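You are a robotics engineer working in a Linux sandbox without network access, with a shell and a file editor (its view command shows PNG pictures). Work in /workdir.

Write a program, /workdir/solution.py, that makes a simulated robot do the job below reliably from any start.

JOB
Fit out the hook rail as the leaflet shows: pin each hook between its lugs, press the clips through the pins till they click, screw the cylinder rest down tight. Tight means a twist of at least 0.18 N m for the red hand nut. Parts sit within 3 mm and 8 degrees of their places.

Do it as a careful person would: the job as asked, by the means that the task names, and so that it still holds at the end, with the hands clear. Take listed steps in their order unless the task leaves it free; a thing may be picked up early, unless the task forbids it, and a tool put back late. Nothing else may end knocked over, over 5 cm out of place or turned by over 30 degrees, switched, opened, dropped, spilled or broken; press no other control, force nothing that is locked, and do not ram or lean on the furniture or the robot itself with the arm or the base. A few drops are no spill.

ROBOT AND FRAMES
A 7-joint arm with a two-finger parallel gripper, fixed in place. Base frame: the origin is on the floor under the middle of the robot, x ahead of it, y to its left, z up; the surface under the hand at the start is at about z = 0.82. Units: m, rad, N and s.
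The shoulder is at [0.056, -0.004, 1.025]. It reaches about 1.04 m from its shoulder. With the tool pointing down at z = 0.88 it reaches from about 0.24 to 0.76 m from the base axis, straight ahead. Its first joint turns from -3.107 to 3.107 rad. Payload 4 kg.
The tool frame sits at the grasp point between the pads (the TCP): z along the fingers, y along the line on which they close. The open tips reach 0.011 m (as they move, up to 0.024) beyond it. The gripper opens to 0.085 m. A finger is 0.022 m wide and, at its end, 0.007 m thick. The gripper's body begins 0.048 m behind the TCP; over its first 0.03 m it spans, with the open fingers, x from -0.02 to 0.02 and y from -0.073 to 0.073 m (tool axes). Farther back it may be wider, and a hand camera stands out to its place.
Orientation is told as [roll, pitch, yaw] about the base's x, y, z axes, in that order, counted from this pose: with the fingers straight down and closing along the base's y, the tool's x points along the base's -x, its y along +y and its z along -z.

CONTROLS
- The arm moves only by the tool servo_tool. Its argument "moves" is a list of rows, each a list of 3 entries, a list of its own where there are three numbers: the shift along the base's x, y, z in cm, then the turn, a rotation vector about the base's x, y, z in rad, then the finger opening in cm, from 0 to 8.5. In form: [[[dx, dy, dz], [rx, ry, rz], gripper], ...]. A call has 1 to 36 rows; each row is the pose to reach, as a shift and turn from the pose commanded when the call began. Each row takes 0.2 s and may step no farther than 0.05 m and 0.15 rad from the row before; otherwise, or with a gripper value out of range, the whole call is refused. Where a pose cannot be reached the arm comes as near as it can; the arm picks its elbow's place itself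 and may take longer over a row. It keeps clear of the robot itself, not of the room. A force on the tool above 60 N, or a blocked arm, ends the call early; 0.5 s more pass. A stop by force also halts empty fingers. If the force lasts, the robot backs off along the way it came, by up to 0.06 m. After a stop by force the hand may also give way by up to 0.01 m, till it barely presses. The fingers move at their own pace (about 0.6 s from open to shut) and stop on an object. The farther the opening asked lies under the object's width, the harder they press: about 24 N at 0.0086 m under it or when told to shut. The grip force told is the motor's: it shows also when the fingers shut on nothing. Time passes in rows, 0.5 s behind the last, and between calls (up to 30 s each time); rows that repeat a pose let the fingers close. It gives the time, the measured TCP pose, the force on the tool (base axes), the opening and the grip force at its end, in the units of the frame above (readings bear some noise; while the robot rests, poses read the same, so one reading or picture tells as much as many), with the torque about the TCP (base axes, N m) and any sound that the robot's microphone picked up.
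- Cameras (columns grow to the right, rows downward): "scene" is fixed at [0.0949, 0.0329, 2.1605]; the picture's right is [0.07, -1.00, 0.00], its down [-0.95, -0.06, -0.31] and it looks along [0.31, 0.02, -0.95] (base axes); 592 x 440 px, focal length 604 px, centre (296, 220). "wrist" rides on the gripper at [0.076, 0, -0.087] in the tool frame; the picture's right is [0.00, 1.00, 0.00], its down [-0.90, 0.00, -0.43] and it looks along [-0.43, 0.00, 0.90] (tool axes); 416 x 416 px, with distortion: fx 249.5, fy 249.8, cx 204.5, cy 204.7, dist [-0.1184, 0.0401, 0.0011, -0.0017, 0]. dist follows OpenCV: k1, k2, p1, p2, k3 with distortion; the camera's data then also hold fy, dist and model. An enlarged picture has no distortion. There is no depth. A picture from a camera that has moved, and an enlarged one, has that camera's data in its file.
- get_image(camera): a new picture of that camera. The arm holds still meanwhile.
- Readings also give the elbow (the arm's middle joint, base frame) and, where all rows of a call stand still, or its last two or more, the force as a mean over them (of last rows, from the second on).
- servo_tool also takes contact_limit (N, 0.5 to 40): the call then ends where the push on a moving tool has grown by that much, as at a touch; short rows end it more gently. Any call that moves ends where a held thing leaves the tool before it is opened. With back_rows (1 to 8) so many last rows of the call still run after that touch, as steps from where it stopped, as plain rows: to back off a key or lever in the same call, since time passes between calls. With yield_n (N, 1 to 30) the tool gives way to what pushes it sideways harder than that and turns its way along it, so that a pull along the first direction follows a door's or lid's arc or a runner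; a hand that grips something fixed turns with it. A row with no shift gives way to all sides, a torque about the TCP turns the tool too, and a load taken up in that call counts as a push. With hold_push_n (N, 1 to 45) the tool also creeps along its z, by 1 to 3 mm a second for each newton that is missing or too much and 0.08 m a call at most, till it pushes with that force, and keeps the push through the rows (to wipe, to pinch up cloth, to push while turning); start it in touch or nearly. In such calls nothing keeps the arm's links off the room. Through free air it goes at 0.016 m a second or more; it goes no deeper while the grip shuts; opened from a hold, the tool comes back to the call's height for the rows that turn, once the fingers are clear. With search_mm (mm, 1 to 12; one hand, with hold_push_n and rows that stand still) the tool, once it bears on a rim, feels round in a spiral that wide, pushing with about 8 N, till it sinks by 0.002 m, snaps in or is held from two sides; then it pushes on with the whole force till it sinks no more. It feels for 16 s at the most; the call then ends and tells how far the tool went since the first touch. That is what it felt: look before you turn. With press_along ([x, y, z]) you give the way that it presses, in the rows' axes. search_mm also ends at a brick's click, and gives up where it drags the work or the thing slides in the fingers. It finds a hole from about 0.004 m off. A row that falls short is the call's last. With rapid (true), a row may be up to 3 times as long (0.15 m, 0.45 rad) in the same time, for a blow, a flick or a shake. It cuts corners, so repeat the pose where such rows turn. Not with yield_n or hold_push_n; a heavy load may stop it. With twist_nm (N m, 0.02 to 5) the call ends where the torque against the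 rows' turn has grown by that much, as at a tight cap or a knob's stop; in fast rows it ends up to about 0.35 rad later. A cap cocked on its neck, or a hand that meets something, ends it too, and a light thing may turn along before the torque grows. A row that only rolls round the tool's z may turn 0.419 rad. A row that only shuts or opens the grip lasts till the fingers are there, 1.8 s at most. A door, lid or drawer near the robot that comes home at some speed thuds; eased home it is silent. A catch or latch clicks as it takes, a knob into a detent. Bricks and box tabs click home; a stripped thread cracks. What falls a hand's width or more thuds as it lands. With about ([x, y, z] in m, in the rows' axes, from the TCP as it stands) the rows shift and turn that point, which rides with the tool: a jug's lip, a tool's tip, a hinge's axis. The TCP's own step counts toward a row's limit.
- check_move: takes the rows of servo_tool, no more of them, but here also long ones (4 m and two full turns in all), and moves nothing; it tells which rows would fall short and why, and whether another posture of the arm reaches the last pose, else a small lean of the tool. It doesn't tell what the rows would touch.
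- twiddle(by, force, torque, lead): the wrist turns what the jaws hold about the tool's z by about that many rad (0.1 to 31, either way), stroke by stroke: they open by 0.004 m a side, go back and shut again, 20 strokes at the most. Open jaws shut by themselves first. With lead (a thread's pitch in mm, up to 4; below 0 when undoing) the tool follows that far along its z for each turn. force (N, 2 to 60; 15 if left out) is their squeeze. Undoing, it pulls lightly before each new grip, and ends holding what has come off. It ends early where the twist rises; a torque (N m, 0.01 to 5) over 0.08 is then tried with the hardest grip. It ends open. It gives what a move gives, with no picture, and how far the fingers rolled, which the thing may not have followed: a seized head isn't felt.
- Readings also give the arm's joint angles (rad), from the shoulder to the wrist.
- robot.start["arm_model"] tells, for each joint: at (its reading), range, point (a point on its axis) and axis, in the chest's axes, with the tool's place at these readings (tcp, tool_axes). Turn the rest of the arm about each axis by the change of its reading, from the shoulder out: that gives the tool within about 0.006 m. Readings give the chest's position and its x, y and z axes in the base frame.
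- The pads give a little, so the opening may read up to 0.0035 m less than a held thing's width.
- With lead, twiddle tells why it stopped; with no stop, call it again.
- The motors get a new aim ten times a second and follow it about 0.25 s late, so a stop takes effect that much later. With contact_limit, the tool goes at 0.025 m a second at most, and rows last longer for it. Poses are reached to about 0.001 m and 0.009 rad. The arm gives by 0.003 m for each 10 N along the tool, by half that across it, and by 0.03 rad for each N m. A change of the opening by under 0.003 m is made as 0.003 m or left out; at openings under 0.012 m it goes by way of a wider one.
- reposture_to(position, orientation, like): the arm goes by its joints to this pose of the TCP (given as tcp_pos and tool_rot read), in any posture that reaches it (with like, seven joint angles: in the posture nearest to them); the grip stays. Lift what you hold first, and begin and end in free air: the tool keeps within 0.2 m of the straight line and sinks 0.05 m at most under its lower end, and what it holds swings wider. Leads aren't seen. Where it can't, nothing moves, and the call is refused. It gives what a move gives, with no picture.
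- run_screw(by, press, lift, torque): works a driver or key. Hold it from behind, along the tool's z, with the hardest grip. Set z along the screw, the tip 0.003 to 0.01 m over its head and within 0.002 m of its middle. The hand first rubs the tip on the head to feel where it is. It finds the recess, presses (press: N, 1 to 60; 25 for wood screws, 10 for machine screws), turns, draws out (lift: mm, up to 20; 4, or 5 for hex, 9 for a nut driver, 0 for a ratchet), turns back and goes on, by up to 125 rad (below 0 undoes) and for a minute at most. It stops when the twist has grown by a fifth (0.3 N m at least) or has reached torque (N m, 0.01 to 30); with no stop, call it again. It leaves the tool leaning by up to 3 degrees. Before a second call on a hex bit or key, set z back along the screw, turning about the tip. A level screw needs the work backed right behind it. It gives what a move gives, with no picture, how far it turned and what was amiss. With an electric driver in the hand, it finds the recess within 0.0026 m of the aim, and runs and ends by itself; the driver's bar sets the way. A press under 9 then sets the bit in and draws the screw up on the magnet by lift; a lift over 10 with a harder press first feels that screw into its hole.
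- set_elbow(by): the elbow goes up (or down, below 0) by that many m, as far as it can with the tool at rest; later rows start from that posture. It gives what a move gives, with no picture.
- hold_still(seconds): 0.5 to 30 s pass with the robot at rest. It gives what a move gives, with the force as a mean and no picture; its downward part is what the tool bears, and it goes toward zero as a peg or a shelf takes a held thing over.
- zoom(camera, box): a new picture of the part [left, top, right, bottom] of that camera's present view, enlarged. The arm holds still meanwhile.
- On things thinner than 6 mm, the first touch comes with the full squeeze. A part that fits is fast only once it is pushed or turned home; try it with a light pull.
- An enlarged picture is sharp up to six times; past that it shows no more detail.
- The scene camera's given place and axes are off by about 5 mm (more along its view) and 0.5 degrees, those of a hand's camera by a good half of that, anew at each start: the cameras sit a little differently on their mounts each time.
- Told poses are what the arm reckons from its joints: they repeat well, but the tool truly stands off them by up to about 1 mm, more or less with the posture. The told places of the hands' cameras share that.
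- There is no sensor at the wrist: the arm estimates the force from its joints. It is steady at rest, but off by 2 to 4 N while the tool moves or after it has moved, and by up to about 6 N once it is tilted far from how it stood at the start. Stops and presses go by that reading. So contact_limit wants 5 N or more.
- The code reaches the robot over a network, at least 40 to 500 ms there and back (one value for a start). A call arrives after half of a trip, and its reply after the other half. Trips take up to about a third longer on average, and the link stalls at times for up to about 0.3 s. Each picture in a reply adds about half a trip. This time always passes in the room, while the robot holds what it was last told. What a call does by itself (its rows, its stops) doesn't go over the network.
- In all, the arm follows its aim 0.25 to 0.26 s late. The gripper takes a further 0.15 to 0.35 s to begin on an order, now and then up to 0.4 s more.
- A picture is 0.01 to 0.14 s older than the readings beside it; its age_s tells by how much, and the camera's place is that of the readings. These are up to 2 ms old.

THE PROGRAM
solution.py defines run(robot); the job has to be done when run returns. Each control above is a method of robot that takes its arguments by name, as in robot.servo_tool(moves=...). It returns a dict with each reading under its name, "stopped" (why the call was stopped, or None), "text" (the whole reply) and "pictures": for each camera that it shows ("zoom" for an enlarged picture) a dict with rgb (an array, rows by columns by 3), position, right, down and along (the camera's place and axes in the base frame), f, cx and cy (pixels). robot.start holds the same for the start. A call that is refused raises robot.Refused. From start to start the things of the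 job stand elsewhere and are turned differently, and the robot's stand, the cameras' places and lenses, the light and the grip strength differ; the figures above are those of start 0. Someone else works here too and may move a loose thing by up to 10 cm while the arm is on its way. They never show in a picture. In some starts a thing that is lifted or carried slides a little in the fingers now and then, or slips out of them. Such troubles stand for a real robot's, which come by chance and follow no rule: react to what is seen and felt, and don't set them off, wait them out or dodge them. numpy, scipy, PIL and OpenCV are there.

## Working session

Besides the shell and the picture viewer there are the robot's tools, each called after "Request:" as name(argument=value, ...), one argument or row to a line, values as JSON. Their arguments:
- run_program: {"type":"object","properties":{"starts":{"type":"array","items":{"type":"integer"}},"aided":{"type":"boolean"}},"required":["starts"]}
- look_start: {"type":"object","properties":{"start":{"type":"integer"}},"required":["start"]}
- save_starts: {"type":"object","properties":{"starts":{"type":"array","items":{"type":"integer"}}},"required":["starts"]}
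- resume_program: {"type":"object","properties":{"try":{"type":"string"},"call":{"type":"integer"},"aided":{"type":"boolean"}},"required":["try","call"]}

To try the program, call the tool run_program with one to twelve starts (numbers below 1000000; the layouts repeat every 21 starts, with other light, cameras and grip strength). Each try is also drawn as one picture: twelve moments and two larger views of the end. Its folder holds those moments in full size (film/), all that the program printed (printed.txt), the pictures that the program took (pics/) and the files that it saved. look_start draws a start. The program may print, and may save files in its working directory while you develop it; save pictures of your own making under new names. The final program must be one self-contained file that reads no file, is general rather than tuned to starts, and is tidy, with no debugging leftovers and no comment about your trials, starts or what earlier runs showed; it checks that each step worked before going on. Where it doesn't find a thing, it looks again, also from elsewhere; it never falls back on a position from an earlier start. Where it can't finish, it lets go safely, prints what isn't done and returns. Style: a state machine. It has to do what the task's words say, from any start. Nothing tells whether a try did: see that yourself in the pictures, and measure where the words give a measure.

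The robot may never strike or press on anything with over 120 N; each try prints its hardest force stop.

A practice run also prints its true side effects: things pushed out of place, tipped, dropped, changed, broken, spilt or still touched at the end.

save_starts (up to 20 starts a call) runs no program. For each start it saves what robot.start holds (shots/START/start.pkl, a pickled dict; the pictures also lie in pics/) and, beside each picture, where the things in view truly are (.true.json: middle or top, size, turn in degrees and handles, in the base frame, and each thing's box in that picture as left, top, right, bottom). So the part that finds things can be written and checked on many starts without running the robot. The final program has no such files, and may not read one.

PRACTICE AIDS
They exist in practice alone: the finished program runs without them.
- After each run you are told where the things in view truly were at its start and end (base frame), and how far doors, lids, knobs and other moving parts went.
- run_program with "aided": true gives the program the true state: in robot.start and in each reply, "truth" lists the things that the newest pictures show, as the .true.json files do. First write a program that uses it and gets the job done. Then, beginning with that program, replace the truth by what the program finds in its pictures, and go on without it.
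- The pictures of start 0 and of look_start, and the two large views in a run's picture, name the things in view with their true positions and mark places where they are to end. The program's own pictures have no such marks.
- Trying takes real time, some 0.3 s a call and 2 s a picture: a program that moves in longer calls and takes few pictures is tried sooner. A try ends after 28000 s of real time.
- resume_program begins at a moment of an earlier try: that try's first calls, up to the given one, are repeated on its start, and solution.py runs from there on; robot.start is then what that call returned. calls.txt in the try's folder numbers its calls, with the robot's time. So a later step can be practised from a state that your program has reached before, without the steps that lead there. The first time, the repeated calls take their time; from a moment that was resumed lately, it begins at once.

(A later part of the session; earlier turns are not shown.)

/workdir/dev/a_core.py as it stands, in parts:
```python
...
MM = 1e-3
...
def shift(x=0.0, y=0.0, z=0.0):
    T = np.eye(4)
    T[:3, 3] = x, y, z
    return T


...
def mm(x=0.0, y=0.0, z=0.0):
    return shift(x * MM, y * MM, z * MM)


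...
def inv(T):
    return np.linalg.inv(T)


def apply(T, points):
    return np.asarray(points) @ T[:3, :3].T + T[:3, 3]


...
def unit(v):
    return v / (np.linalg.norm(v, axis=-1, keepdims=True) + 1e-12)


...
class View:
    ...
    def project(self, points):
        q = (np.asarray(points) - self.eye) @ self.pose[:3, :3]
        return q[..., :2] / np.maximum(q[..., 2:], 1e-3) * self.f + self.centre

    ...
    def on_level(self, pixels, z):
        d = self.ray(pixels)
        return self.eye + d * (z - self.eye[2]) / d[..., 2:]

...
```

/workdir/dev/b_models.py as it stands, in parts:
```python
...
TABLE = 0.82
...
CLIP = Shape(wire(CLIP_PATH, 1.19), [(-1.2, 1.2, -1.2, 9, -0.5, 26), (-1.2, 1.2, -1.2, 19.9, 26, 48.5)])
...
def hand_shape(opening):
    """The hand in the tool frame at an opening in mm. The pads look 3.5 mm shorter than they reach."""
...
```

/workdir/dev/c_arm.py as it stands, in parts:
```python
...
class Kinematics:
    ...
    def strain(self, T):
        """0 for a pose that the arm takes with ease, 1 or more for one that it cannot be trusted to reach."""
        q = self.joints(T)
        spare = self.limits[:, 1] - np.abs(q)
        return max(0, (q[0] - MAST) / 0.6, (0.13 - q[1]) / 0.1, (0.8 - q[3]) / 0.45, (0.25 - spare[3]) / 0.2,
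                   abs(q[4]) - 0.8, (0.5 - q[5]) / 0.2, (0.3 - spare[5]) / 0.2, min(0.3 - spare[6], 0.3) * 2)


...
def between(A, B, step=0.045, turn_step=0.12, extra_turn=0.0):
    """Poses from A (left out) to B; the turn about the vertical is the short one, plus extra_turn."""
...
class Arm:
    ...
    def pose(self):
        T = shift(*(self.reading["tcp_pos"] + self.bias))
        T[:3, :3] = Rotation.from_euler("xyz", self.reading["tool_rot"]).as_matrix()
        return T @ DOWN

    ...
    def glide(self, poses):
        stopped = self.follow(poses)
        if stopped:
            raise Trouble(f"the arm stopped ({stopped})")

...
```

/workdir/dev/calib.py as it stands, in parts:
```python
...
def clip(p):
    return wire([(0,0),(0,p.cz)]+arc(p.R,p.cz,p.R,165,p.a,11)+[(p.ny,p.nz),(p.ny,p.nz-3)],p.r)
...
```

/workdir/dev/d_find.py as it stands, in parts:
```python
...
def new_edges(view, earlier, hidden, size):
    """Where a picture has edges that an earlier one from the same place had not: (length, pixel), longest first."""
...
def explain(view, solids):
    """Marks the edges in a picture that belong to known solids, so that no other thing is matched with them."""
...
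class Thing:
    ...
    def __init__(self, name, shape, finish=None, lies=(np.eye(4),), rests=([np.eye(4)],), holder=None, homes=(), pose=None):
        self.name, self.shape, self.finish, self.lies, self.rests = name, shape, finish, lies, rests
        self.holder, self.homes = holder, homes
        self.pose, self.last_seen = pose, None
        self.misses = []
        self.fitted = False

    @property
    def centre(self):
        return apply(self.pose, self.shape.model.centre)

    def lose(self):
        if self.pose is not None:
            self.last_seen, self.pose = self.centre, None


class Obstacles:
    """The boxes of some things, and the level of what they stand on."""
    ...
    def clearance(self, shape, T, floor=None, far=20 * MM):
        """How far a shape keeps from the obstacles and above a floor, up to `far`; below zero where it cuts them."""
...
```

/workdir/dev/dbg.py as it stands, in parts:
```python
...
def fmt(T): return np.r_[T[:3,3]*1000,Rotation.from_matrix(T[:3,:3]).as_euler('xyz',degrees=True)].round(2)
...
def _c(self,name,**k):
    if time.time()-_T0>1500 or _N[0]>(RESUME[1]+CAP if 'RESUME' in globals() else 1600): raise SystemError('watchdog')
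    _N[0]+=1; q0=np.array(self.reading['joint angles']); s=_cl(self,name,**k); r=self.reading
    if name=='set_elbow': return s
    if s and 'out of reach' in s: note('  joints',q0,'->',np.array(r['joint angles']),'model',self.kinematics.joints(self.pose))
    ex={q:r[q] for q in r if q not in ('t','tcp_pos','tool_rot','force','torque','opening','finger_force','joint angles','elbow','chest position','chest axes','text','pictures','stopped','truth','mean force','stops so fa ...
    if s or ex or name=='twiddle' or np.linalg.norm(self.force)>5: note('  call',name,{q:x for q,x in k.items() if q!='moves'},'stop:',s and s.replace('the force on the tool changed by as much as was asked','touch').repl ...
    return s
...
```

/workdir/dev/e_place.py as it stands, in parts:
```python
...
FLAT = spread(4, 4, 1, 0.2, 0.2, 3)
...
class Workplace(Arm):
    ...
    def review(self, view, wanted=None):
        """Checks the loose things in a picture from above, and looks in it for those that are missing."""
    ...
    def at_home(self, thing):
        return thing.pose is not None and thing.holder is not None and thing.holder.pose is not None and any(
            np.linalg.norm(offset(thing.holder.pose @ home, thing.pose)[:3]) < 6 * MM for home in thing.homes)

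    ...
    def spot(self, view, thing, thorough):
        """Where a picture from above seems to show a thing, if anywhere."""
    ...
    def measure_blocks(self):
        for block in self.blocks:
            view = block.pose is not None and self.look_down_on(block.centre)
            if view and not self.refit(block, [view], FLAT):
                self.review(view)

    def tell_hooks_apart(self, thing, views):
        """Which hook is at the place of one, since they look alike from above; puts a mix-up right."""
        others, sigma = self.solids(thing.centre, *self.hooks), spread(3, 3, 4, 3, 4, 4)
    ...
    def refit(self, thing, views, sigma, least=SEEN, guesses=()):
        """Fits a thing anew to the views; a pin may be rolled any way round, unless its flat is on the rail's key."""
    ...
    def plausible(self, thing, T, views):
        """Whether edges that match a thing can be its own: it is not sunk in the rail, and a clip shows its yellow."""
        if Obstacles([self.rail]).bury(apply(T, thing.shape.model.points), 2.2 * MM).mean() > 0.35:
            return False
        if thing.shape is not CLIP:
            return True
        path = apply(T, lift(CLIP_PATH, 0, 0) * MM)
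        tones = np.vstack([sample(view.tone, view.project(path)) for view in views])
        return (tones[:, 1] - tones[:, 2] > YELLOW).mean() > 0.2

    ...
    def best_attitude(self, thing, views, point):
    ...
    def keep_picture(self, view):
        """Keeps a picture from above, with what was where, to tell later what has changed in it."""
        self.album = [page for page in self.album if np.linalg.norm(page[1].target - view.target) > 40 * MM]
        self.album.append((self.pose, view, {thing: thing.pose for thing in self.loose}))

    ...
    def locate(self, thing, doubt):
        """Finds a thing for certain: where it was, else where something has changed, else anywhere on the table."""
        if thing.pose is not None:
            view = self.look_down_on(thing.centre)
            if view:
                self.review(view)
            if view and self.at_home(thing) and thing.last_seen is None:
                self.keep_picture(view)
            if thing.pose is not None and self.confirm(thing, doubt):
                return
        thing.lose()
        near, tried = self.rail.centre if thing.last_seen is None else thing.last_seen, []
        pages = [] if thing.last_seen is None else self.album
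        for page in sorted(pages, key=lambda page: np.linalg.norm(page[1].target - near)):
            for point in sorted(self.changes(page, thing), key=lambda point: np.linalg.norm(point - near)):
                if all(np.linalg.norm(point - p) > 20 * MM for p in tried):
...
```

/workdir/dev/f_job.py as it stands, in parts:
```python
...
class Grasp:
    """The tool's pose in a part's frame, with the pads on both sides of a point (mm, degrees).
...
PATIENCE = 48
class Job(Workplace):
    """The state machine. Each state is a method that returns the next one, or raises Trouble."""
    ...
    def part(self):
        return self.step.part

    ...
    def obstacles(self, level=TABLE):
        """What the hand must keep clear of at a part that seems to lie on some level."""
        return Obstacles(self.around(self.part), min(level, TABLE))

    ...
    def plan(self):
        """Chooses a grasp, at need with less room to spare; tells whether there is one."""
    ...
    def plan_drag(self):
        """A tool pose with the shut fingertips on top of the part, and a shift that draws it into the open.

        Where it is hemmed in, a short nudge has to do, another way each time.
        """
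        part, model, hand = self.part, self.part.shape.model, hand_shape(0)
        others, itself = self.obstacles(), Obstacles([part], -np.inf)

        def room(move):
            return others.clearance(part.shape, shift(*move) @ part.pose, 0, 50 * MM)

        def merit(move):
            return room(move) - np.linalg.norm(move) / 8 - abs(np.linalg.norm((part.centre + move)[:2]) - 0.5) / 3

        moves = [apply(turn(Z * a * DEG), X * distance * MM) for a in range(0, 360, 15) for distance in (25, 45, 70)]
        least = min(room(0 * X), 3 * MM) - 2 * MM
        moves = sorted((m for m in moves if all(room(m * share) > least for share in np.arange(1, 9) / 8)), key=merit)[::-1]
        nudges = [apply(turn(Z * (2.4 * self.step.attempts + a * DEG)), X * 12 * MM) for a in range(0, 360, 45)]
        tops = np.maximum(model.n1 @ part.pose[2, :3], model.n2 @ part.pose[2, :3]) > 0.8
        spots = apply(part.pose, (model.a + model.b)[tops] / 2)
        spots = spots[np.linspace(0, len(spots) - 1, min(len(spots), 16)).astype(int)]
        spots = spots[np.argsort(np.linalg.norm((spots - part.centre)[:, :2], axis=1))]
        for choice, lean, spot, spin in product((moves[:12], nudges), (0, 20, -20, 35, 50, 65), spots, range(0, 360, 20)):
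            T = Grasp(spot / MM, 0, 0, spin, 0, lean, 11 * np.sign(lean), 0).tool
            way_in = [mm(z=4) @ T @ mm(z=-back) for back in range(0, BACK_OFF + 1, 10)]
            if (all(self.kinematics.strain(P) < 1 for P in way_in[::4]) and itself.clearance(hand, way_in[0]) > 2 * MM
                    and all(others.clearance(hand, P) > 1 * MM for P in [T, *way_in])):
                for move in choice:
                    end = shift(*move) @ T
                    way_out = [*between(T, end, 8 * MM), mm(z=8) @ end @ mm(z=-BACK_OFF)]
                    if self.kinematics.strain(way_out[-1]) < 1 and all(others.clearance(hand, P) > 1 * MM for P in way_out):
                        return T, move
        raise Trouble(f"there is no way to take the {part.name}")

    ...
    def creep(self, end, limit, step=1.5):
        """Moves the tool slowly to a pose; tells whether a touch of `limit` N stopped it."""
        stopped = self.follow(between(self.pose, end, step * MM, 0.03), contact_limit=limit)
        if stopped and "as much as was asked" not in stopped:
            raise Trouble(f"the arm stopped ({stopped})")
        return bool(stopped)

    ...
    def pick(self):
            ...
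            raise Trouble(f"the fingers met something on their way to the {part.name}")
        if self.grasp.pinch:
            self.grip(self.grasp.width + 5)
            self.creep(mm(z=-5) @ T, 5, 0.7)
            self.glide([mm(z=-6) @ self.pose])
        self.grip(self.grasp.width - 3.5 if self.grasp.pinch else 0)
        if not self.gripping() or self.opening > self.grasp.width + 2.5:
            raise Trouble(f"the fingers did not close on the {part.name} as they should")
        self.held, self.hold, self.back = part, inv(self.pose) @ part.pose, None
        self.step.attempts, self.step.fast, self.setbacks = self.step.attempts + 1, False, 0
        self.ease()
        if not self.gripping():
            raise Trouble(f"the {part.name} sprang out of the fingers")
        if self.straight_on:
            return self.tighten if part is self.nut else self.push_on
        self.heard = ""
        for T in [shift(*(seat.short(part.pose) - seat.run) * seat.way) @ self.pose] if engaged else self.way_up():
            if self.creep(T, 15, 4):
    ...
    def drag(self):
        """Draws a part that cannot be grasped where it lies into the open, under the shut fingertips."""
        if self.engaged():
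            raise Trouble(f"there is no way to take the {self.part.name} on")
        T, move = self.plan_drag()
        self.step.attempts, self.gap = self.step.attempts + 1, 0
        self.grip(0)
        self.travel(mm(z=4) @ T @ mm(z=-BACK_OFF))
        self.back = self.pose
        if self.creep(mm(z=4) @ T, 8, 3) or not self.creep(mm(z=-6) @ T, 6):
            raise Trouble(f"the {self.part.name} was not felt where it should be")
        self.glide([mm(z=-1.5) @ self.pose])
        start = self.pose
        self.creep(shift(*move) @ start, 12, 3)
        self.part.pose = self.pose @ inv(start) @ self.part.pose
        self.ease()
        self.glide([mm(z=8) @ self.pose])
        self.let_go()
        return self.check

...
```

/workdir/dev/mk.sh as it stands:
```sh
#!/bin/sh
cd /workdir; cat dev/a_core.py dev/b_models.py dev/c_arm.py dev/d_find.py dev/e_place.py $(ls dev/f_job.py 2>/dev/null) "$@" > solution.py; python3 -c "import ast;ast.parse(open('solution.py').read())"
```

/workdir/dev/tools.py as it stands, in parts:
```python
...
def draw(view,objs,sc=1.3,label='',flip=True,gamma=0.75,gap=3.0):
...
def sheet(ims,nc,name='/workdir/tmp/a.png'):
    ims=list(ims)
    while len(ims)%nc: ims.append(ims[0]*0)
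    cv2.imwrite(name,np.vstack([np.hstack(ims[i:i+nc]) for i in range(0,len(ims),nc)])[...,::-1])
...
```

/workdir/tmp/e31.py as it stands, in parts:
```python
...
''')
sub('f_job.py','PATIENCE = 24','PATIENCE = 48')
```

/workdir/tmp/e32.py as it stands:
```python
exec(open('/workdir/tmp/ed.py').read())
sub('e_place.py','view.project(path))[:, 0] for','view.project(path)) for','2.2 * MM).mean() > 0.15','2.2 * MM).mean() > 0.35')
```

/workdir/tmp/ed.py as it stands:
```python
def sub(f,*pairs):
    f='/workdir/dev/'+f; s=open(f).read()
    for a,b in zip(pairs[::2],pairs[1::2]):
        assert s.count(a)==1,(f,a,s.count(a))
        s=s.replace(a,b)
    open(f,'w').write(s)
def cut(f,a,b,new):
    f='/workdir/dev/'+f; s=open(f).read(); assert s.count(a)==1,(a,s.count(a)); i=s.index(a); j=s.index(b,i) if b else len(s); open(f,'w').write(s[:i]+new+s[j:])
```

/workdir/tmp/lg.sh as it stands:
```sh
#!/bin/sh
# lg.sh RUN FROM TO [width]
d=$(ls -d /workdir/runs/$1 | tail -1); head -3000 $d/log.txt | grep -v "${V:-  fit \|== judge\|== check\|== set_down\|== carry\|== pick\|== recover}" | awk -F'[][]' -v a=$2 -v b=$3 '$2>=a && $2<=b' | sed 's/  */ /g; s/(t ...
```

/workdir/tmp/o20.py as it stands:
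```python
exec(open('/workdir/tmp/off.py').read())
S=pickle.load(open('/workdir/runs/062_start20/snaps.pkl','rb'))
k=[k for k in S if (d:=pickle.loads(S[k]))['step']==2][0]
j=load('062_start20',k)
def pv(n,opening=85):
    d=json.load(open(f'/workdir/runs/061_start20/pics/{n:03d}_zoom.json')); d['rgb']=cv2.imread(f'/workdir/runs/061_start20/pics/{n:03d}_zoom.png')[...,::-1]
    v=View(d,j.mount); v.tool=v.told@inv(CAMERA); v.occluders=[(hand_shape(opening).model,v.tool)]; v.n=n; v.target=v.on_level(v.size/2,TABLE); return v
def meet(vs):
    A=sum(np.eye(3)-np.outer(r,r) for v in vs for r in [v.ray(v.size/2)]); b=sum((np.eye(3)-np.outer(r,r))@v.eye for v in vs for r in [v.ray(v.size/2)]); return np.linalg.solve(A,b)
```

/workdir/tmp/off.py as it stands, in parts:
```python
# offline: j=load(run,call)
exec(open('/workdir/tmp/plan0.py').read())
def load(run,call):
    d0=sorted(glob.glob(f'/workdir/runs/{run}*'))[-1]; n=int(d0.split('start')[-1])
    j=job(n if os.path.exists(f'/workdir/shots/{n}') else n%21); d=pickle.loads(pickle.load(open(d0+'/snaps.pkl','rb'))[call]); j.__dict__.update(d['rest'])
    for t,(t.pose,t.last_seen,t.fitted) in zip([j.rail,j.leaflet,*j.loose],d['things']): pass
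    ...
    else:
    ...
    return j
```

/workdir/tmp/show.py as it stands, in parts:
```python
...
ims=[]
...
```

```bash
cd /workdir; python3 tmp/show.py 5 0.8 056_start24 600 607 056_start28 114 318 057_start33 365 057_start35 277 292 059_start36 312 317 052_start25 494; for x in "056_start24 596 608" "056_start28 112 115" "056_start28 315 319" "057_start33 362 366" "059_start36 310 318"; do V=zzz tmp/lg.sh $x 110; echo; done
```

```text
[607] discern hand nut [593, 600, 607] [625. 186. 900.] q [0.57, 0.57, 0.57, 0.57] [624.57 185.9 889.57 0.2 -1

[112] changes 112 vs 30 [(202, [236, 139]), (76, [236, 190]), (22, [268, 100])]

[318] fit CLIP [318] 0.41 217 d [ 2.61 -0. -0.22 0.91 -2.99 -2.8 ]

[365] discern left clip [358, 362, 365] [392. 220. 829.] q [0.77, 0.76, 0.76, 0.76] [384.44 222.29 821.28 -81.

[314] == judge right clip t 633
[314] seat miss [ -0.54 0.34 -1.31 -1.04 -0.9 -12.13] fitted False
[314] == pick right clip t 633
[314] grasp [[0.0, 9.4, 37.8], 21.3, 2.0, 180, 0, -10, 7, 11] gap 33 slant 9 0.0 s
[317] !! TROUBLE the right clip is no longer where it was
[317] == recover right clip t 639
[317] == find right clip t 639
```

View /workdir/tmp/a.png

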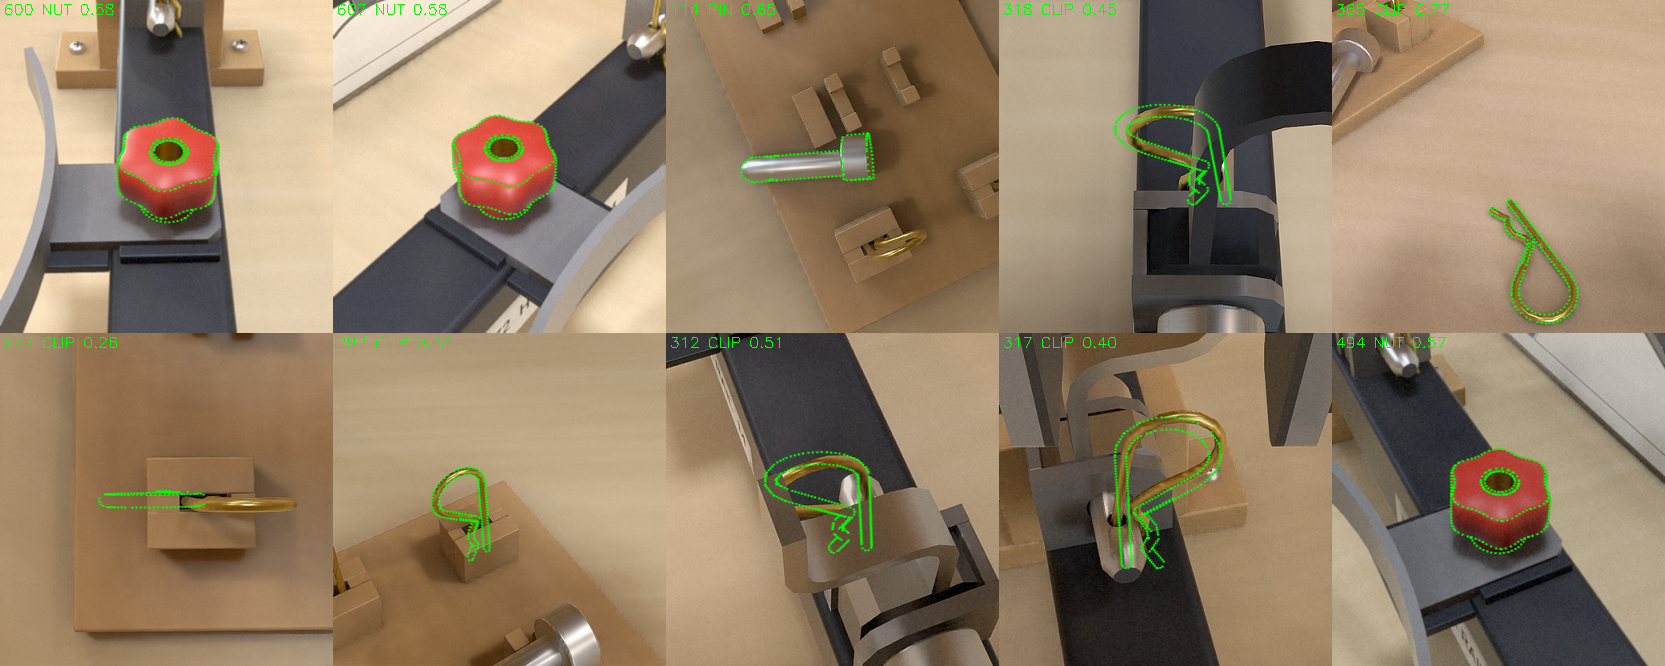

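```bash
cd /workdir; sed -i 's/> YELLOW).mean() > 0.2$/> YELLOW).mean() > 0.12/' dev/e_place.py; cat > tmp/t17.py <<'E'
exec(open('/workdir/tmp/o20.py').read())
v,e=pv(772),pv(193); clip=j.clips[0]; blk=j.blocks[1]
for t in (blk,j.clips[1],j.pins[1],clip): t.lose()
j.review(e); print([(t.name,None if t.pose is None else fmt(t.pose).round()) for t in (blk,j.clips[1],j.pins[1],clip)])
print(new_edges(v,e,np.zeros(v.rgb.shape[:2],bool),CLIP.model.radius))
clip.pose=None; j.clips[1].pose=None; j.clips[1].pose=j.spot(v,j.clips[1],False); print(fmt(j.clips[1].pose))
if j.clips[1].pose[1,3]<.11: j.clips[1].pose=blk.pose@j.clips[1].homes[2]; print('->',fmt(j.clips[1].pose))
clip.misses=[blk.pose@h for h in clip.homes]; clip.pose=j.spot(v,clip,True); print('spot',None if clip.pose is None else (fmt(clip.pose),clip.centre))
ims=[draw(v,[(t.shape.model,t.pose) for t in (blk,clip,j.clips[1]) if t.pose is not None],2.5)]; sheet(ims,1)
t0=time.time(); ok=j.plan(); print(ok,ok and j.grasp.args,time.time()-t0)
if not ok: print(j.plan_drag())
E
timeout 300 python3 tmp/t17.py
```

```text
[('pin block', array([562., 150., 819.,  -0.,  -0., -70.])), ('right clip', array([555.,  90., 827.,  -0.,  -0., -70.])), ('right pin', array([543., 143., 842.,  -0.,   0.,  20.])), ('left clip', array([608., 108., 827.,  -0.,  -0., -70.]))]
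[(np.float64(0.22655810438814356), array([206, 228])), (np.float64(0.1801826432465929), array([270, 161])), (np.float64(0.17721829395226166), array([308, 191]))]
[613.27 109.52 827.33   0.04   0.01 110.41]
-> [607.62 108.24 827.32  -0.04  -0.01 -69.75]
spot (array([ 563.09,  102.55,  827.42,  -89.35,  -89.91, -104.23]), array([0.58, 0.09, 0.83]))
False False 0.273928165435791
(array([[-1.  ,  0.  ,  0.  ,  0.59],
       [ 0.  ,  1.  ,  0.  ,  0.09],
       [ 0.  ,  0.  , -1.  ,  0.85],
       [ 0.  ,  0.  ,  0.  ,  1.  ]]), array([-0.  , -0.07,  0.  ]))
```

View /workdir/tmp/a.png

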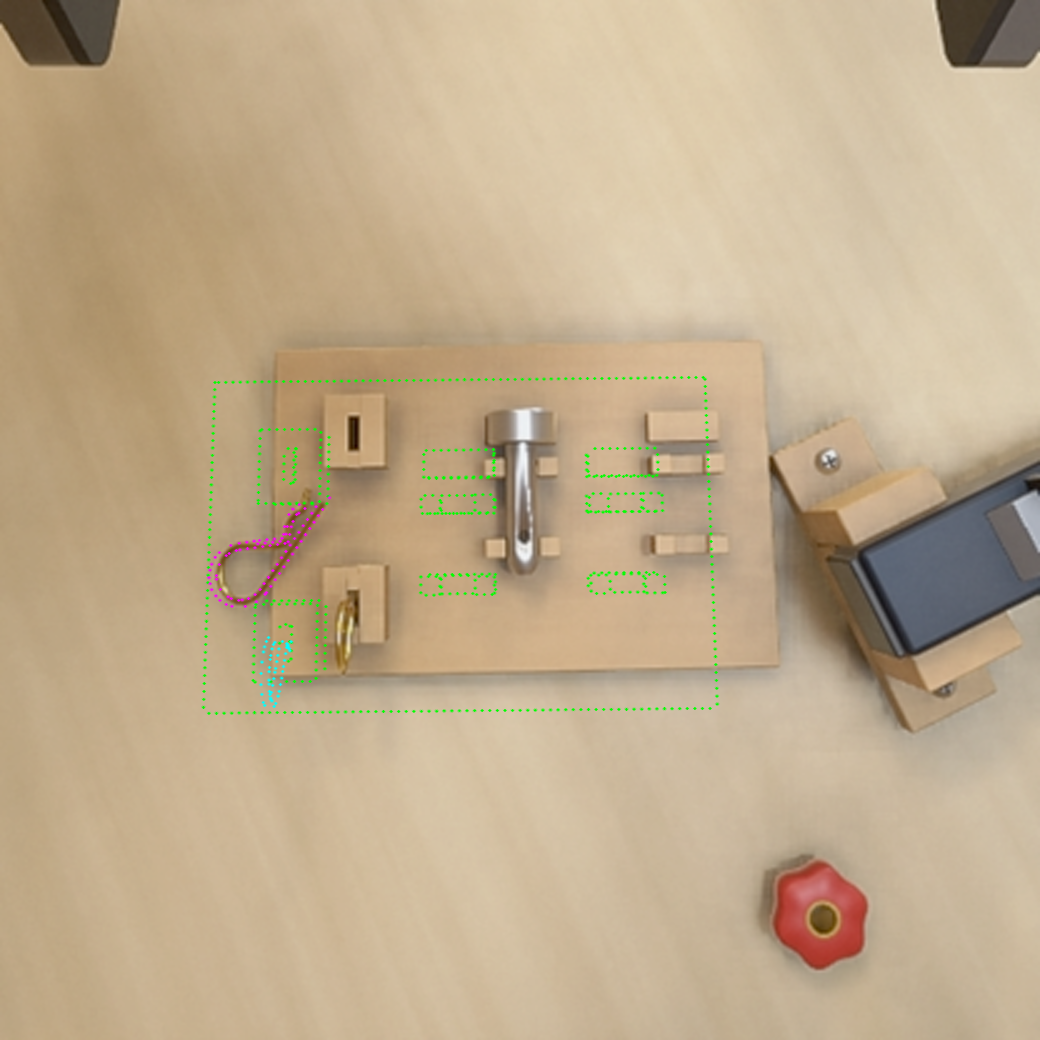

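```bash
cd /workdir; cat > tmp/t18.py <<'E'
exec(open('/workdir/tmp/o20.py').read())
blk=j.blocks[1]; clip=j.clips[0]
for n in (147,193,236,288,312,353,385,483,527,570,626,671,716,738,772):
    v=pv(n); blk.pose=None; T=j.spot(v,blk,True); print(n,None if T is None else fmt(T).round(1))
for ns in ((564,566),(620,622),(665,667),(710,712)):
    vs=[pv(n) for n in ns]; p=meet(vs)
    for v in vs: explain(v,[])
    T=j.best_attitude(clip,vs,p); print(ns,fmt(T).round(1),apply(T,CLIP.model.centre)*1000)
for n in (331,588,642,688): print(n,meet([pv(n),pv(n)][:1]*1+[pv(n)]) if 0 else pv(n).on_level(pv(n).size/2,TABLE+.002)*1000)
E
timeout 300 python3 tmp/t18.py
```

```text
147 [562.3 150.2 819.1  -0.    0.  -69.8]
193 [562.3 150.1 819.4  -0.   -0.  -69.8]
236 [562.  150.3 819.5  -0.   -0.  -69.7]
288 [561.9 150.2 819.1  -0.   -0.  -69.7]
312 [562.1 150.  819.5  -0.   -0.  -69.7]
353 [562.1 150.1 819.2  -0.   -0.  -69.7]
385 [561.9 150.2 819.4  -0.   -0.  -69.8]
483 [561.9 150.2 819.3  -0.   -0.  -69.8]
527 [562.2 150.2 819.3  -0.   -0.  -69.7]
570 [561.9 150.1 819.3  -0.   -0.  -69.7]
626 [559.1 150.8 819.4  -0.   -0.  -68.6]
671 [557.6 152.4 819.3  -0.   -0.  -68.9]
716 [543.7 166.1 819.2  -0.   -0.  -69.2]
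738 [543.6 166.  819.4  -0.   -0.  -69.2]
772 [543.7 165.7 819.4  -0.1  -0.  -69.2]
(564, 566) [489.8 189.7 828.3  58.6  89.5 119.9] [493.1  215.33 828.52]
(620, 622) [468.7 189.  824.5 -72.6  53.4 -10. ] [471.8  214.67 823.4 ]
(665, 667) [465.2 191.  824.3 -73.2  58.  -11.1] [468.4  216.68 823.2 ]
(710, 712) [ 450.   202.4  820.3  129.1   89.8 -165.9] [451.55 228.25 820.26]
331 [541.73 -24.99 822.  ]
588 [425.94 217.05 822.  ]
642 [425.97 263.22 822.  ]
688 [421.9  264.63 822.  ]
```

```bash
cd /workdir; cat > tmp/e33.py <<'E'
exec(open('/workdir/tmp/ed.py').read())
sub('f_job.py','''        Where it is hemmed in, a short nudge has to do, another way each time.
        """''','''        Where it is hemmed in, a short nudge has to do, another way each time. If they can, the fingertips stay
        clear of the other things even if the part gives way under them.
        """''',
'''        others, itself = self.obstacles(), Obstacles([part], -np.inf)
''','''        others, beside, itself = self.obstacles(), self.obstacles(-np.inf), Obstacles([part], -np.inf)
''',
'''        for choice, lean, spot, spin in product((moves[:12], nudges), (0, 20, -20, 35, 50, 65), spots, range(0, 360, 20)):
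            T = Grasp(spot / MM, 0, 0, spin, 0, lean, 11 * np.sign(lean), 0).tool
''','''        leans, spins = (0, 20, -20, 35, 50, 65), range(0, 360, 20)
        for choice, sink, lean, spot, spin in product((moves[:12], nudges), (7, 0), leans, spots, spins):
            T = Grasp(spot / MM, 0, 0, spin, 0, lean, 11 * np.sign(lean), 0).tool
            if beside.clearance(hand, mm(z=-sink) @ T) < 1 * MM:
                continue
''',
'''        self.glide([mm(z=-1.5) @ self.pose])
        start = self.pose
        self.creep(shift(*move) @ start, 12, 3)
        self.part.pose = self.pose @ inv(start) @ self.part.pose
''','''        if T[2, 3] - self.pose[2, 3] < 2.5 * MM or self.obstacles(-np.inf).clearance(hand_shape(0), self.pose) > 1 * MM:
            self.glide([mm(z=-1.5) @ self.pose])
            start = self.pose
            self.creep(shift(*move) @ start, 12, 3)
            self.part.pose = self.pose @ inv(start) @ self.part.pose
''','''        """Draws a part that cannot be grasped where it lies into the open, under the shut fingertips."""
''','''        """Draws a part that cannot be grasped where it lies into the open, under the shut fingertips.

        They are not drawn along if they have slid off it on to another thing.
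        """
''')
E
python3 tmp/e33.py; cat > tmp/t19.py <<'E'
exec(open('/workdir/tmp/o20.py').read())
blk=j.blocks[1]; clip=j.clips[0]; old=blk.pose
def setblk(n):
    blk.pose=None; blk.pose=j.spot(pv(n),blk,True); j.clips[1].pose=blk.pose@j.clips[1].homes[2]; j.pins[1].pose=blk.pose@j.pins[1].homes[2]
def go(tag):
    t0=time.time(); ok=j.plan(); print(tag,fmt(clip.pose).round(),ok,ok and j.grasp.args,round(time.time()-t0,1))
    if not ok:
        t0=time.time(); T,m=j.plan_drag(); print('   drag',fmt(T).round(),(m*1000).round(),[round(j.obstacles(-np.inf).clearance(hand_shape(0),mm(z=-s)@T)*1000,1) for s in (0,3,7)],round(time.time()-t0,1))
for b,ns in ((570,(564,566)),(626,(620,622)),(671,(665,667)),(716,(710,712))):
    setblk(b); vs=[pv(n) for n in ns]; p=meet(vs)
    for v in vs: explain(v,[])
    clip.pose=None; clip.pose=j.best_attitude(clip,vs,p); go(b)
setblk(772); v=pv(772); clip.misses=[blk.pose@h for h in clip.homes]; clip.pose=None; clip.pose=j.spot(v,clip,True); go(772)
print(new_edges(v,pv(716),np.zeros(v.rgb.shape[:2],bool),CLIP.model.radius),v.project(clip.centre))
E
timeout 400 python3 tmp/t19.py
```

```text
570 [490. 190. 828. -28.  90.  34.] False False 0.2
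   drag [ 490.  226.  854. -180.    0. -160.] [-70.   0.   0.] [np.float64(4.9), np.float64(4.6), np.float64(2.3)] 0.0
626 [469. 189. 824. -73.  53. -10.] False False 0.3
   drag [466. 199. 851. 180. -20. 180.] [-49.  49.   0.] [np.float64(5.6), np.float64(4.8), np.float64(3.8)] 0.1
671 [465. 191. 824. -73.  58. -11.] False False 0.2
   drag [471. 208. 855. 180. -20. 180.] [-49.  49.   0.] [np.float64(3.4), np.float64(2.4), np.float64(1.0)] 0.1
716 [ 450.  202.  820.  130.   90. -164.] True [[0, 10, 24], 48.2, 6.5, 0, 90, -90, ('depth', -0.8)] 0.4
772 [ 563.  103.  819.  -91.  -90. -103.] False False 0.2
Traceback (most recent call last):
  File "/workdir/tmp/t19.py", line 13, in <module>
    setblk(772); v=pv(772); clip.misses=[blk.pose@h for h in clip.homes]; clip.pose=None; clip.pose=j.spot(v,clip,True); go(772)
                                                                                                                         ~~^^^^^
  File "/workdir/tmp/t19.py", line 8, in go
    t0=time.time(); T,m=j.plan_drag(); print('   drag',fmt(T).round(),(m*1000).round(),[round(j.obstacles(-np.inf).clearance(hand_shape(0),mm(z=-s)@T)*1000,1) for s in (0,3,7)],round(time.time()-t0,1))
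                        ~~~~~~~~~~~^^
  File "f_job", line 389, in plan_drag
Trouble: there is no way to take the left clip
```

```bash
cd /workdir; python3 - <<'E'
s=open('tmp/t19.py').read()
s=s.replace("; go(772)","; r=unit(clip.centre-v.eye); clip.pose=shift(*(r/r[2]*(.8285-clip.centre[2])))@clip.pose; go(772)").replace("((570,(564,566)),(626,(620,622)),(671,(665,667)),(716,(710,712)))","()")
open('tmp/t19.py','w').write(s)
E
timeout 400 python3 tmp/t19.py; sed -n '/def drag/,/return self.check/p' dev/f_job.py; grep -n "def obstacles" -A3 dev/f_job.py
```

```text
772 [ 563.  105.  829.  -91.  -90. -103.] False False 0.3
   drag [590.  80. 854. 180.   0. 180.] [ -0. -70.   0.] [np.float64(2.7), np.float64(1.7), np.float64(1.7)] 0.1
[(np.float64(0.17032979212374477), array([309, 192])), (np.float64(0.07500266207386459), array([380, 396])), (np.float64(0.07080842750870989), array([ 27, 393]))] [307.68 199.12]
    def drag(self):
        """Draws a part that cannot be grasped where it lies into the open, under the shut fingertips.

        They are not drawn along if they have slid off it on to another thing.
        """
        if self.engaged():
            raise Trouble(f"there is no way to take the {self.part.name} on")
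        T, move = self.plan_drag()
        self.step.attempts, self.gap = self.step.attempts + 1, 0
        self.grip(0)
        self.travel(mm(z=4) @ T @ mm(z=-BACK_OFF))
        self.back = self.pose
        if self.creep(mm(z=4) @ T, 8, 3) or not self.creep(mm(z=-6) @ T, 6):
            raise Trouble(f"the {self.part.name} was not felt where it should be")
        if T[2, 3] - self.pose[2, 3] < 2.5 * MM or self.obstacles(-np.inf).clearance(hand_shape(0), self.pose) > 1 * MM:
            self.glide([mm(z=-1.5) @ self.pose])
            start = self.pose
            self.creep(shift(*move) @ start, 12, 3)
            self.part.pose = self.pose @ inv(start) @ self.part.pose
        self.ease()
        self.glide([mm(z=8) @ self.pose])
        self.let_go()
        return self.check
275:    def obstacles(self, level=TABLE):
276-        """What the hand must keep clear of at a part that seems to lie on some level."""
277-        return Obstacles(self.around(self.part), min(level, TABLE))
278-
```

```bash
cd /workdir; cat > tmp/e34.py <<'E'
exec(open('/workdir/tmp/ed.py').read())
sub('f_job.py','''                    if self.kinematics.strain(way_out[-1]) < 1 and all(others.clearance(hand, P) > 1 * MM for P in way_out):
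                        return T, move
''','''                    if (self.kinematics.strain(way_out[-1]) < 1 and all(others.clearance(hand, P) > 1 * MM for P in way_out)
                            and all(beside.clearance(hand, mm(z=-sink) @ P) > 1 * MM for P in way_out)):
                        return T, move
''')
E
python3 tmp/e34.py; cat > tmp/t20.py <<'E'
exec(open('/workdir/tmp/o20.py').read())
blk=j.blocks[1]; clip=j.clips[0]
src=open('/workdir/dev/f_job.py').read(); ns=dict(globals()); exec(src.replace('(7, 0), leans','(0,), leans'),ns); old=ns['Job'].plan_drag
def setblk(n):
    blk.pose=None; blk.pose=j.spot(pv(n),blk,True); j.clips[1].pose=blk.pose@j.clips[1].homes[2]; j.pins[1].pose=blk.pose@j.pins[1].homes[2]
for b,nn in ((570,(564,566)),(626,(620,622)),(671,(665,667))):
    setblk(b); vs=[pv(n) for n in nn]; p=meet(vs)
    for v in vs: explain(v,[])
    clip.pose=None; clip.pose=j.best_attitude(clip,vs,p)
    for f in (old,Job.plan_drag):
        T,m=f(j); print(b,fmt(T).round(),(m*1000).round(),[float(round(min(j.obstacles(-np.inf).clearance(hand_shape(0),mm(z=-s)@P) for P in [T,*between(T,shift(*m)@T,.004)])*1000,1)) for s in (0,3,7)])
E
timeout 300 python3 tmp/t20.py
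```

```text
570 [493. 218. 854. 180.   0. 180.] [-70.   0.   0.] [2.9, -0.1, -4.1]
570 [ 490.  226.  854. -180.    0. -160.] [-70.   0.   0.] [4.9, 4.6, 2.3]
626 [476. 206. 854. 180.   0. -40.] [-49.  49.   0.] [2.1, -0.9, -4.9]
626 [466. 199. 851. 180. -20. 180.] [-49.  49.   0.] [5.6, 4.8, 3.8]
671 [473. 208. 853. 180.   0. 180.] [-49.  49.   0.] [1.6, -1.4, -5.4]
671 [471. 208. 855. 180. -20. 180.] [-49.  49.   0.] [2.8, 2.0, 1.0]
```

```bash
cd /workdir; cat > tmp/e35.py <<'E'
exec(open('/workdir/tmp/ed.py').read())
sub('e_place.py','''            if view and self.at_home(thing) and thing.last_seen is None:
''','''            if view and self.at_home(thing) and not thing.taken:
''','''            if view and not self.refit(block, [view], FLAT):
                self.review(view)
''','''            if view and not self.refit(block, [view], FLAT):
                self.review(view)
            if view:
                self.keep_picture(view)
''')
sub('d_find.py','''        self.fitted = False
''','''        self.taken = self.fitted = False
''')
sub('f_job.py','''        self.held, self.hold, self.back = part, inv(self.pose) @ part.pose, None
''','''        self.held, self.hold, self.back, part.taken = part, inv(self.pose) @ part.pose, None, True
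''')
sub('dbg.py','_T0>1500','_T0>2100','else 1600','else 2400')
E
python3 tmp/e35.py; dev/mk.sh; awk 'length>125' solution.py; dev/mk.sh dev/dbg.py
```

```text
(no output)
```

Request:
run_program(
  starts=[41,47,48,49,50,52],
)

```text
start 41: the program ran to its end; ended at 836 s after 351 calls; force stops 0; side effects: none; picture: runs/064_start41/film.png
truly, at the start (base frame, m): cylinder hook middle [0.179, 0.541, 0.873], turned -43.0 degrees; clevis pin middle [0.541, 0.202, 0.845], turned 20.0 degrees; hose hook middle [0.131, 0.586, 0.865], turned -43.0 degrees; clevis pin middle [0.56, 0.15, 0.845], turned 20.0 degrees; cylinder rest middle [0.275, 0.347, 0.828], turned 151.0 degrees; hitch clip middle [0.566, 0.094, 0.852], turned -70.0 degrees; hitch clip middle [0.618, 0.114, 0.852], turned -70.0 degrees; red hand nut middle [0.633, 0.299, 0.83], turned -169.0 degrees; hook block middle [0.161, 0.57, 0.829], turned -43.0 degrees
truly, at the end (base frame, m): cylinder hook middle [0.337, 0.463, 0.931], turned -45.0 degrees; clevis pin middle [0.346, 0.468, 0.901], turned -44.0 degrees; hose hook middle [0.486, 0.316, 0.923], turned -45.0 degrees; clevis pin middle [0.489, 0.324, 0.901], turned 134.0 degrees; cylinder rest middle [0.406, 0.384, 0.894], turned -45.0 degrees; hitch clip middle [0.472, 0.328, 0.911], turned 134.0 degrees; hitch clip middle [0.363, 0.465, 0.91], turned -45.0 degrees; red hand nut middle [0.417, 0.396, 0.9], turned -143.0 degrees; leaflet middle [0.493, 0.577, 0.953], turned -63.0 degrees; pin block middle [0.564, 0.152, 0.832], turned -69.0 degrees; hook block middle [0.161, 0.57, 0.829], turned -43.0 degrees
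The hook rail is fitted out.

start 47: the program ran to its end; ended at 1045 s after 457 calls; force stops 0; side effects: none; picture: runs/064_start47/film.png
truly, at the start (base frame, m): cylinder hook middle [0.105, 0.562, 0.873], turned -55.0 degrees; clevis pin middle [0.543, 0.274, 0.845], turned 64.0 degrees; hose hook middle [0.069, 0.617, 0.865], turned -55.0 degrees; clevis pin middle [0.592, 0.25, 0.845], turned 64.0 degrees; cylinder rest middle [0.344, 0.429, 0.828], turned 65.0 degrees; hitch clip middle [0.636, 0.214, 0.852], turned -26.0 degrees; hitch clip middle [0.66, 0.264, 0.852], turned -26.0 degrees; red hand nut middle [0.541, 0.386, 0.83], turned 142.0 degrees; hook block middle [0.094, 0.594, 0.829], turned -55.0 degrees
truly, at the end (base frame, m): cylinder hook middle [0.302, 0.569, 0.931], turned -45.0 degrees; clevis pin middle [0.31, 0.574, 0.901], turned -44.0 degrees; hose hook middle [0.45, 0.423, 0.923], turned -45.0 degrees; clevis pin middle [0.454, 0.43, 0.901], turned 134.0 degrees; cylinder rest middle [0.37, 0.491, 0.894], turned -45.0 degrees; hitch clip middle [0.328, 0.571, 0.91], turned -43.0 degrees; hitch clip middle [0.436, 0.434, 0.911], turned 134.0 degrees; red hand nut middle [0.382, 0.502, 0.9], turned -21.0 degrees; leaflet middle [0.559, 0.602, 0.953], turned -40.0 degrees; hook block middle [0.093, 0.595, 0.829], turned -55.0 degrees; pin block middle [0.594, 0.255, 0.832], turned -25.0 degrees
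Trouble: the arm stopped (stopped in row 4: the held thing left the tool).
Trouble: the hand nut is no longer where it was.
The hook rail is fitted out.

start 48: the program ran to its end; ended at 1064 s after 392 calls; force stops 0; side effects: none; picture: runs/064_start48/film.png
truly, at the start (base frame, m): cylinder hook middle [0.217, 0.542, 0.873], turned -14.0 degrees; clevis pin middle [0.413, 0.224, 0.834], turned -63.0 degrees; hose hook middle [0.153, 0.559, 0.865], turned -14.0 degrees; clevis pin middle [0.502, 0.199, 0.845], turned 67.0 degrees; cylinder rest middle [0.318, 0.399, 0.828], turned 2.0 degrees; hitch clip middle [0.547, 0.165, 0.852], turned -23.0 degrees; hitch clip middle [0.569, 0.217, 0.852], turned -23.0 degrees; red hand nut middle [0.478, 0.477, 0.83], turned 134.0 degrees; hook block middle [0.187, 0.558, 0.829], turned -14.0 degrees
truly, at the end (base frame, m): cylinder hook middle [0.373, 0.499, 0.931], turned -45.0 degrees; clevis pin middle [0.381, 0.503, 0.901], turned -44.0 degrees; hose hook middle [0.521, 0.352, 0.923], turned -44.0 degrees; clevis pin middle [0.524, 0.359, 0.901], turned 134.0 degrees; cylinder rest middle [0.441, 0.419, 0.894], turned -44.0 degrees; hitch clip middle [0.507, 0.363, 0.91], turned 135.0 degrees; hitch clip middle [0.399, 0.5, 0.911], turned -45.0 degrees; red hand nut middle [0.453, 0.431, 0.9], turned 84.0 degrees; leaflet middle [0.566, 0.614, 0.953], turned -42.0 degrees; pin block middle [0.503, 0.204, 0.832], turned -23.0 degrees; hook block middle [0.187, 0.558, 0.829], turned -14.0 degrees
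Trouble: the left pin is no longer where it was.
The hook rail is fitted out.

start 49: the program ran to its end; ended at 923 s after 397 calls; force stops 0; side effects: none; picture: runs/064_start49/film.png
truly, at the start (base frame, m): cylinder hook middle [0.223, 0.61, 0.873], turned -12.0 degrees; clevis pin middle [0.543, 0.293, 0.828], turned 6.0 degrees; hose hook middle [0.159, 0.625, 0.865], turned -12.0 degrees; clevis pin middle [0.612, 0.213, 0.845], turned 43.0 degrees; cylinder rest middle [0.188, 0.411, 0.828], turned -29.0 degrees; hitch clip middle [0.64, 0.164, 0.852], turned -47.0 degrees; hitch clip middle [0.681, 0.202, 0.852], turned -47.0 degrees; red hand nut middle [0.322, 0.342, 0.83], turned -24.0 degrees
truly, at the end (base frame, m): cylinder hook middle [0.302, 0.498, 0.931], turned -45.0 degrees; clevis pin middle [0.31, 0.503, 0.901], turned -44.0 degrees; hose hook middle [0.45, 0.352, 0.923], turned -45.0 degrees; clevis pin middle [0.453, 0.36, 0.901], turned 134.0 degrees; cylinder rest middle [0.371, 0.42, 0.894], turned -45.0 degrees; hitch clip middle [0.436, 0.363, 0.91], turned 135.0 degrees; hitch clip middle [0.328, 0.5, 0.91], turned -45.0 degrees; red hand nut middle [0.382, 0.431, 0.9], turned -173.0 degrees; leaflet middle [0.464, 0.631, 0.953], turned -49.0 degrees; hook block middle [0.193, 0.626, 0.829], turned -12.0 degrees; pin block middle [0.616, 0.217, 0.832], turned -46.0 degrees
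The hook rail is fitted out.

start 50: the program ran to its end; ended at 1292 s after 546 calls; force stops 0; side effects: none; picture: runs/064_start50/film.png
truly, at the start (base frame, m): cylinder hook middle [0.652, 0.019, 0.873], turned -134.0 degrees; clevis pin middle [0.471, -0.434, 0.827], turned -96.0 degrees; hose hook middle [0.699, 0.066, 0.865], turned -134.0 degrees; clevis pin middle [0.35, -0.432, 0.845], turned -82.0 degrees; cylinder rest middle [0.585, -0.116, 0.828], turned -145.0 degrees; hitch clip middle [0.293, -0.427, 0.852], turned -172.0 degrees; hitch clip middle [0.302, -0.482, 0.852], turned -172.0 degrees; red hand nut middle [0.502, -0.174, 0.83], turned 78.0 degrees; pin block middle [0.35, -0.436, 0.832], turned -172.0 degrees
truly, at the end (base frame, m): cylinder hook middle [0.712, -0.159, 0.931], turned -135.0 degrees; clevis pin middle [0.572, -0.312, 0.901], turned 44.0 degrees; hose hook middle [0.565, -0.309, 0.923], turned -134.0 degrees; clevis pin middle [0.716, -0.168, 0.901], turned -135.0 degrees; cylinder rest middle [0.632, -0.228, 0.894], turned -135.0 degrees; hitch clip middle [0.712, -0.186, 0.91], turned -135.0 degrees; hitch clip middle [0.575, -0.294, 0.91], turned 44.0 degrees; red hand nut middle [0.644, -0.24, 0.9], turned -82.0 degrees; leaflet middle [0.851, -0.315, 0.953], turned -128.0 degrees; hook block middle [0.681, 0.037, 0.829], turned -134.0 degrees
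Trouble: the arm stopped (stopped in row 8: the held thing left the tool).
The hook rail is fitted out.

start 52: the program ran to its end; ended at 1702 s after 772 calls; force stops 0; side effects: none; picture: runs/064_start52/film.png
truly, at the start (base frame, m): cylinder hook middle [0.52, 0.368, 0.873], turned -111.0 degrees; clevis pin middle [0.521, -0.094, 0.828], turned 165.0 degrees; hose hook middle [0.545, 0.429, 0.865], turned -111.0 degrees; clevis pin middle [0.5, -0.215, 0.845], turned 0.0 degrees; cylinder rest middle [0.368, 0.174, 0.828], turned 167.0 degrees; hitch clip middle [0.487, -0.27, 0.852], turned -90.0 degrees; hitch clip middle [0.543, -0.27, 0.852], turned -90.0 degrees; red hand nut middle [0.629, -0.242, 0.83], turned -112.0 degrees; pin block middle [0.504, -0.215, 0.832], turned -90.0 degrees
truly, at the end (base frame, m): cylinder hook middle [0.566, 0.189, 0.931], turned -90.0 degrees; clevis pin middle [0.575, -0.016, 0.901], turned 89.0 degrees; hose hook middle [0.567, -0.019, 0.923], turned -89.0 degrees; clevis pin middle [0.575, 0.186, 0.901], turned -89.0 degrees; cylinder rest middle [0.558, 0.085, 0.894], turned -89.0 degrees; hitch clip middle [0.565, -0.002, 0.91], turned 91.0 degrees; hitch clip middle [0.585, 0.172, 0.911], turned -90.0 degrees; red hand nut middle [0.575, 0.085, 0.9], turned 173.0 degrees; leaflet middle [0.777, 0.068, 0.953], turned -81.0 degrees; pin block middle [0.506, -0.215, 0.832], turned -89.0 degrees; hook block middle [0.54, 0.396, 0.829], turned -111.0 degrees
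Trouble: the cylinder hook stuck 21 mm before its seat.
Trouble: the cylinder hook stuck 21 mm before its seat.
Trouble: the cylinder hook stuck 20 mm before its seat.
Trouble: the cylinder hook stuck 20 mm before its seat.
Trouble: the cylinder hook stuck 20 mm before its seat.
Trouble: the cylinder hook stuck 20 mm before its seat.
Trouble: the cylinder hook stuck 21 mm before its seat.
Trouble: the cylinder hook stuck 22 mm before its seat.
Trouble: the cylinder hook stuck 21 mm before its seat.
Trouble: the cylinder hook stuck 20 mm before its seat.
Trouble: the cylinder hook stuck 20 mm before its seat.
Trouble: the cylinder hook stuck 20 mm before its seat.
Trouble: the cylinder hook stuck 20 mm before its seat.
Trouble: the cylinder hook stuck 20 mm before its seat.
Trouble: the cylinder hook stuck 20 mm before its seat.
Trouble: the cylinder hook stuck 20 mm before its seat.
The hook rail is fitted out.
```

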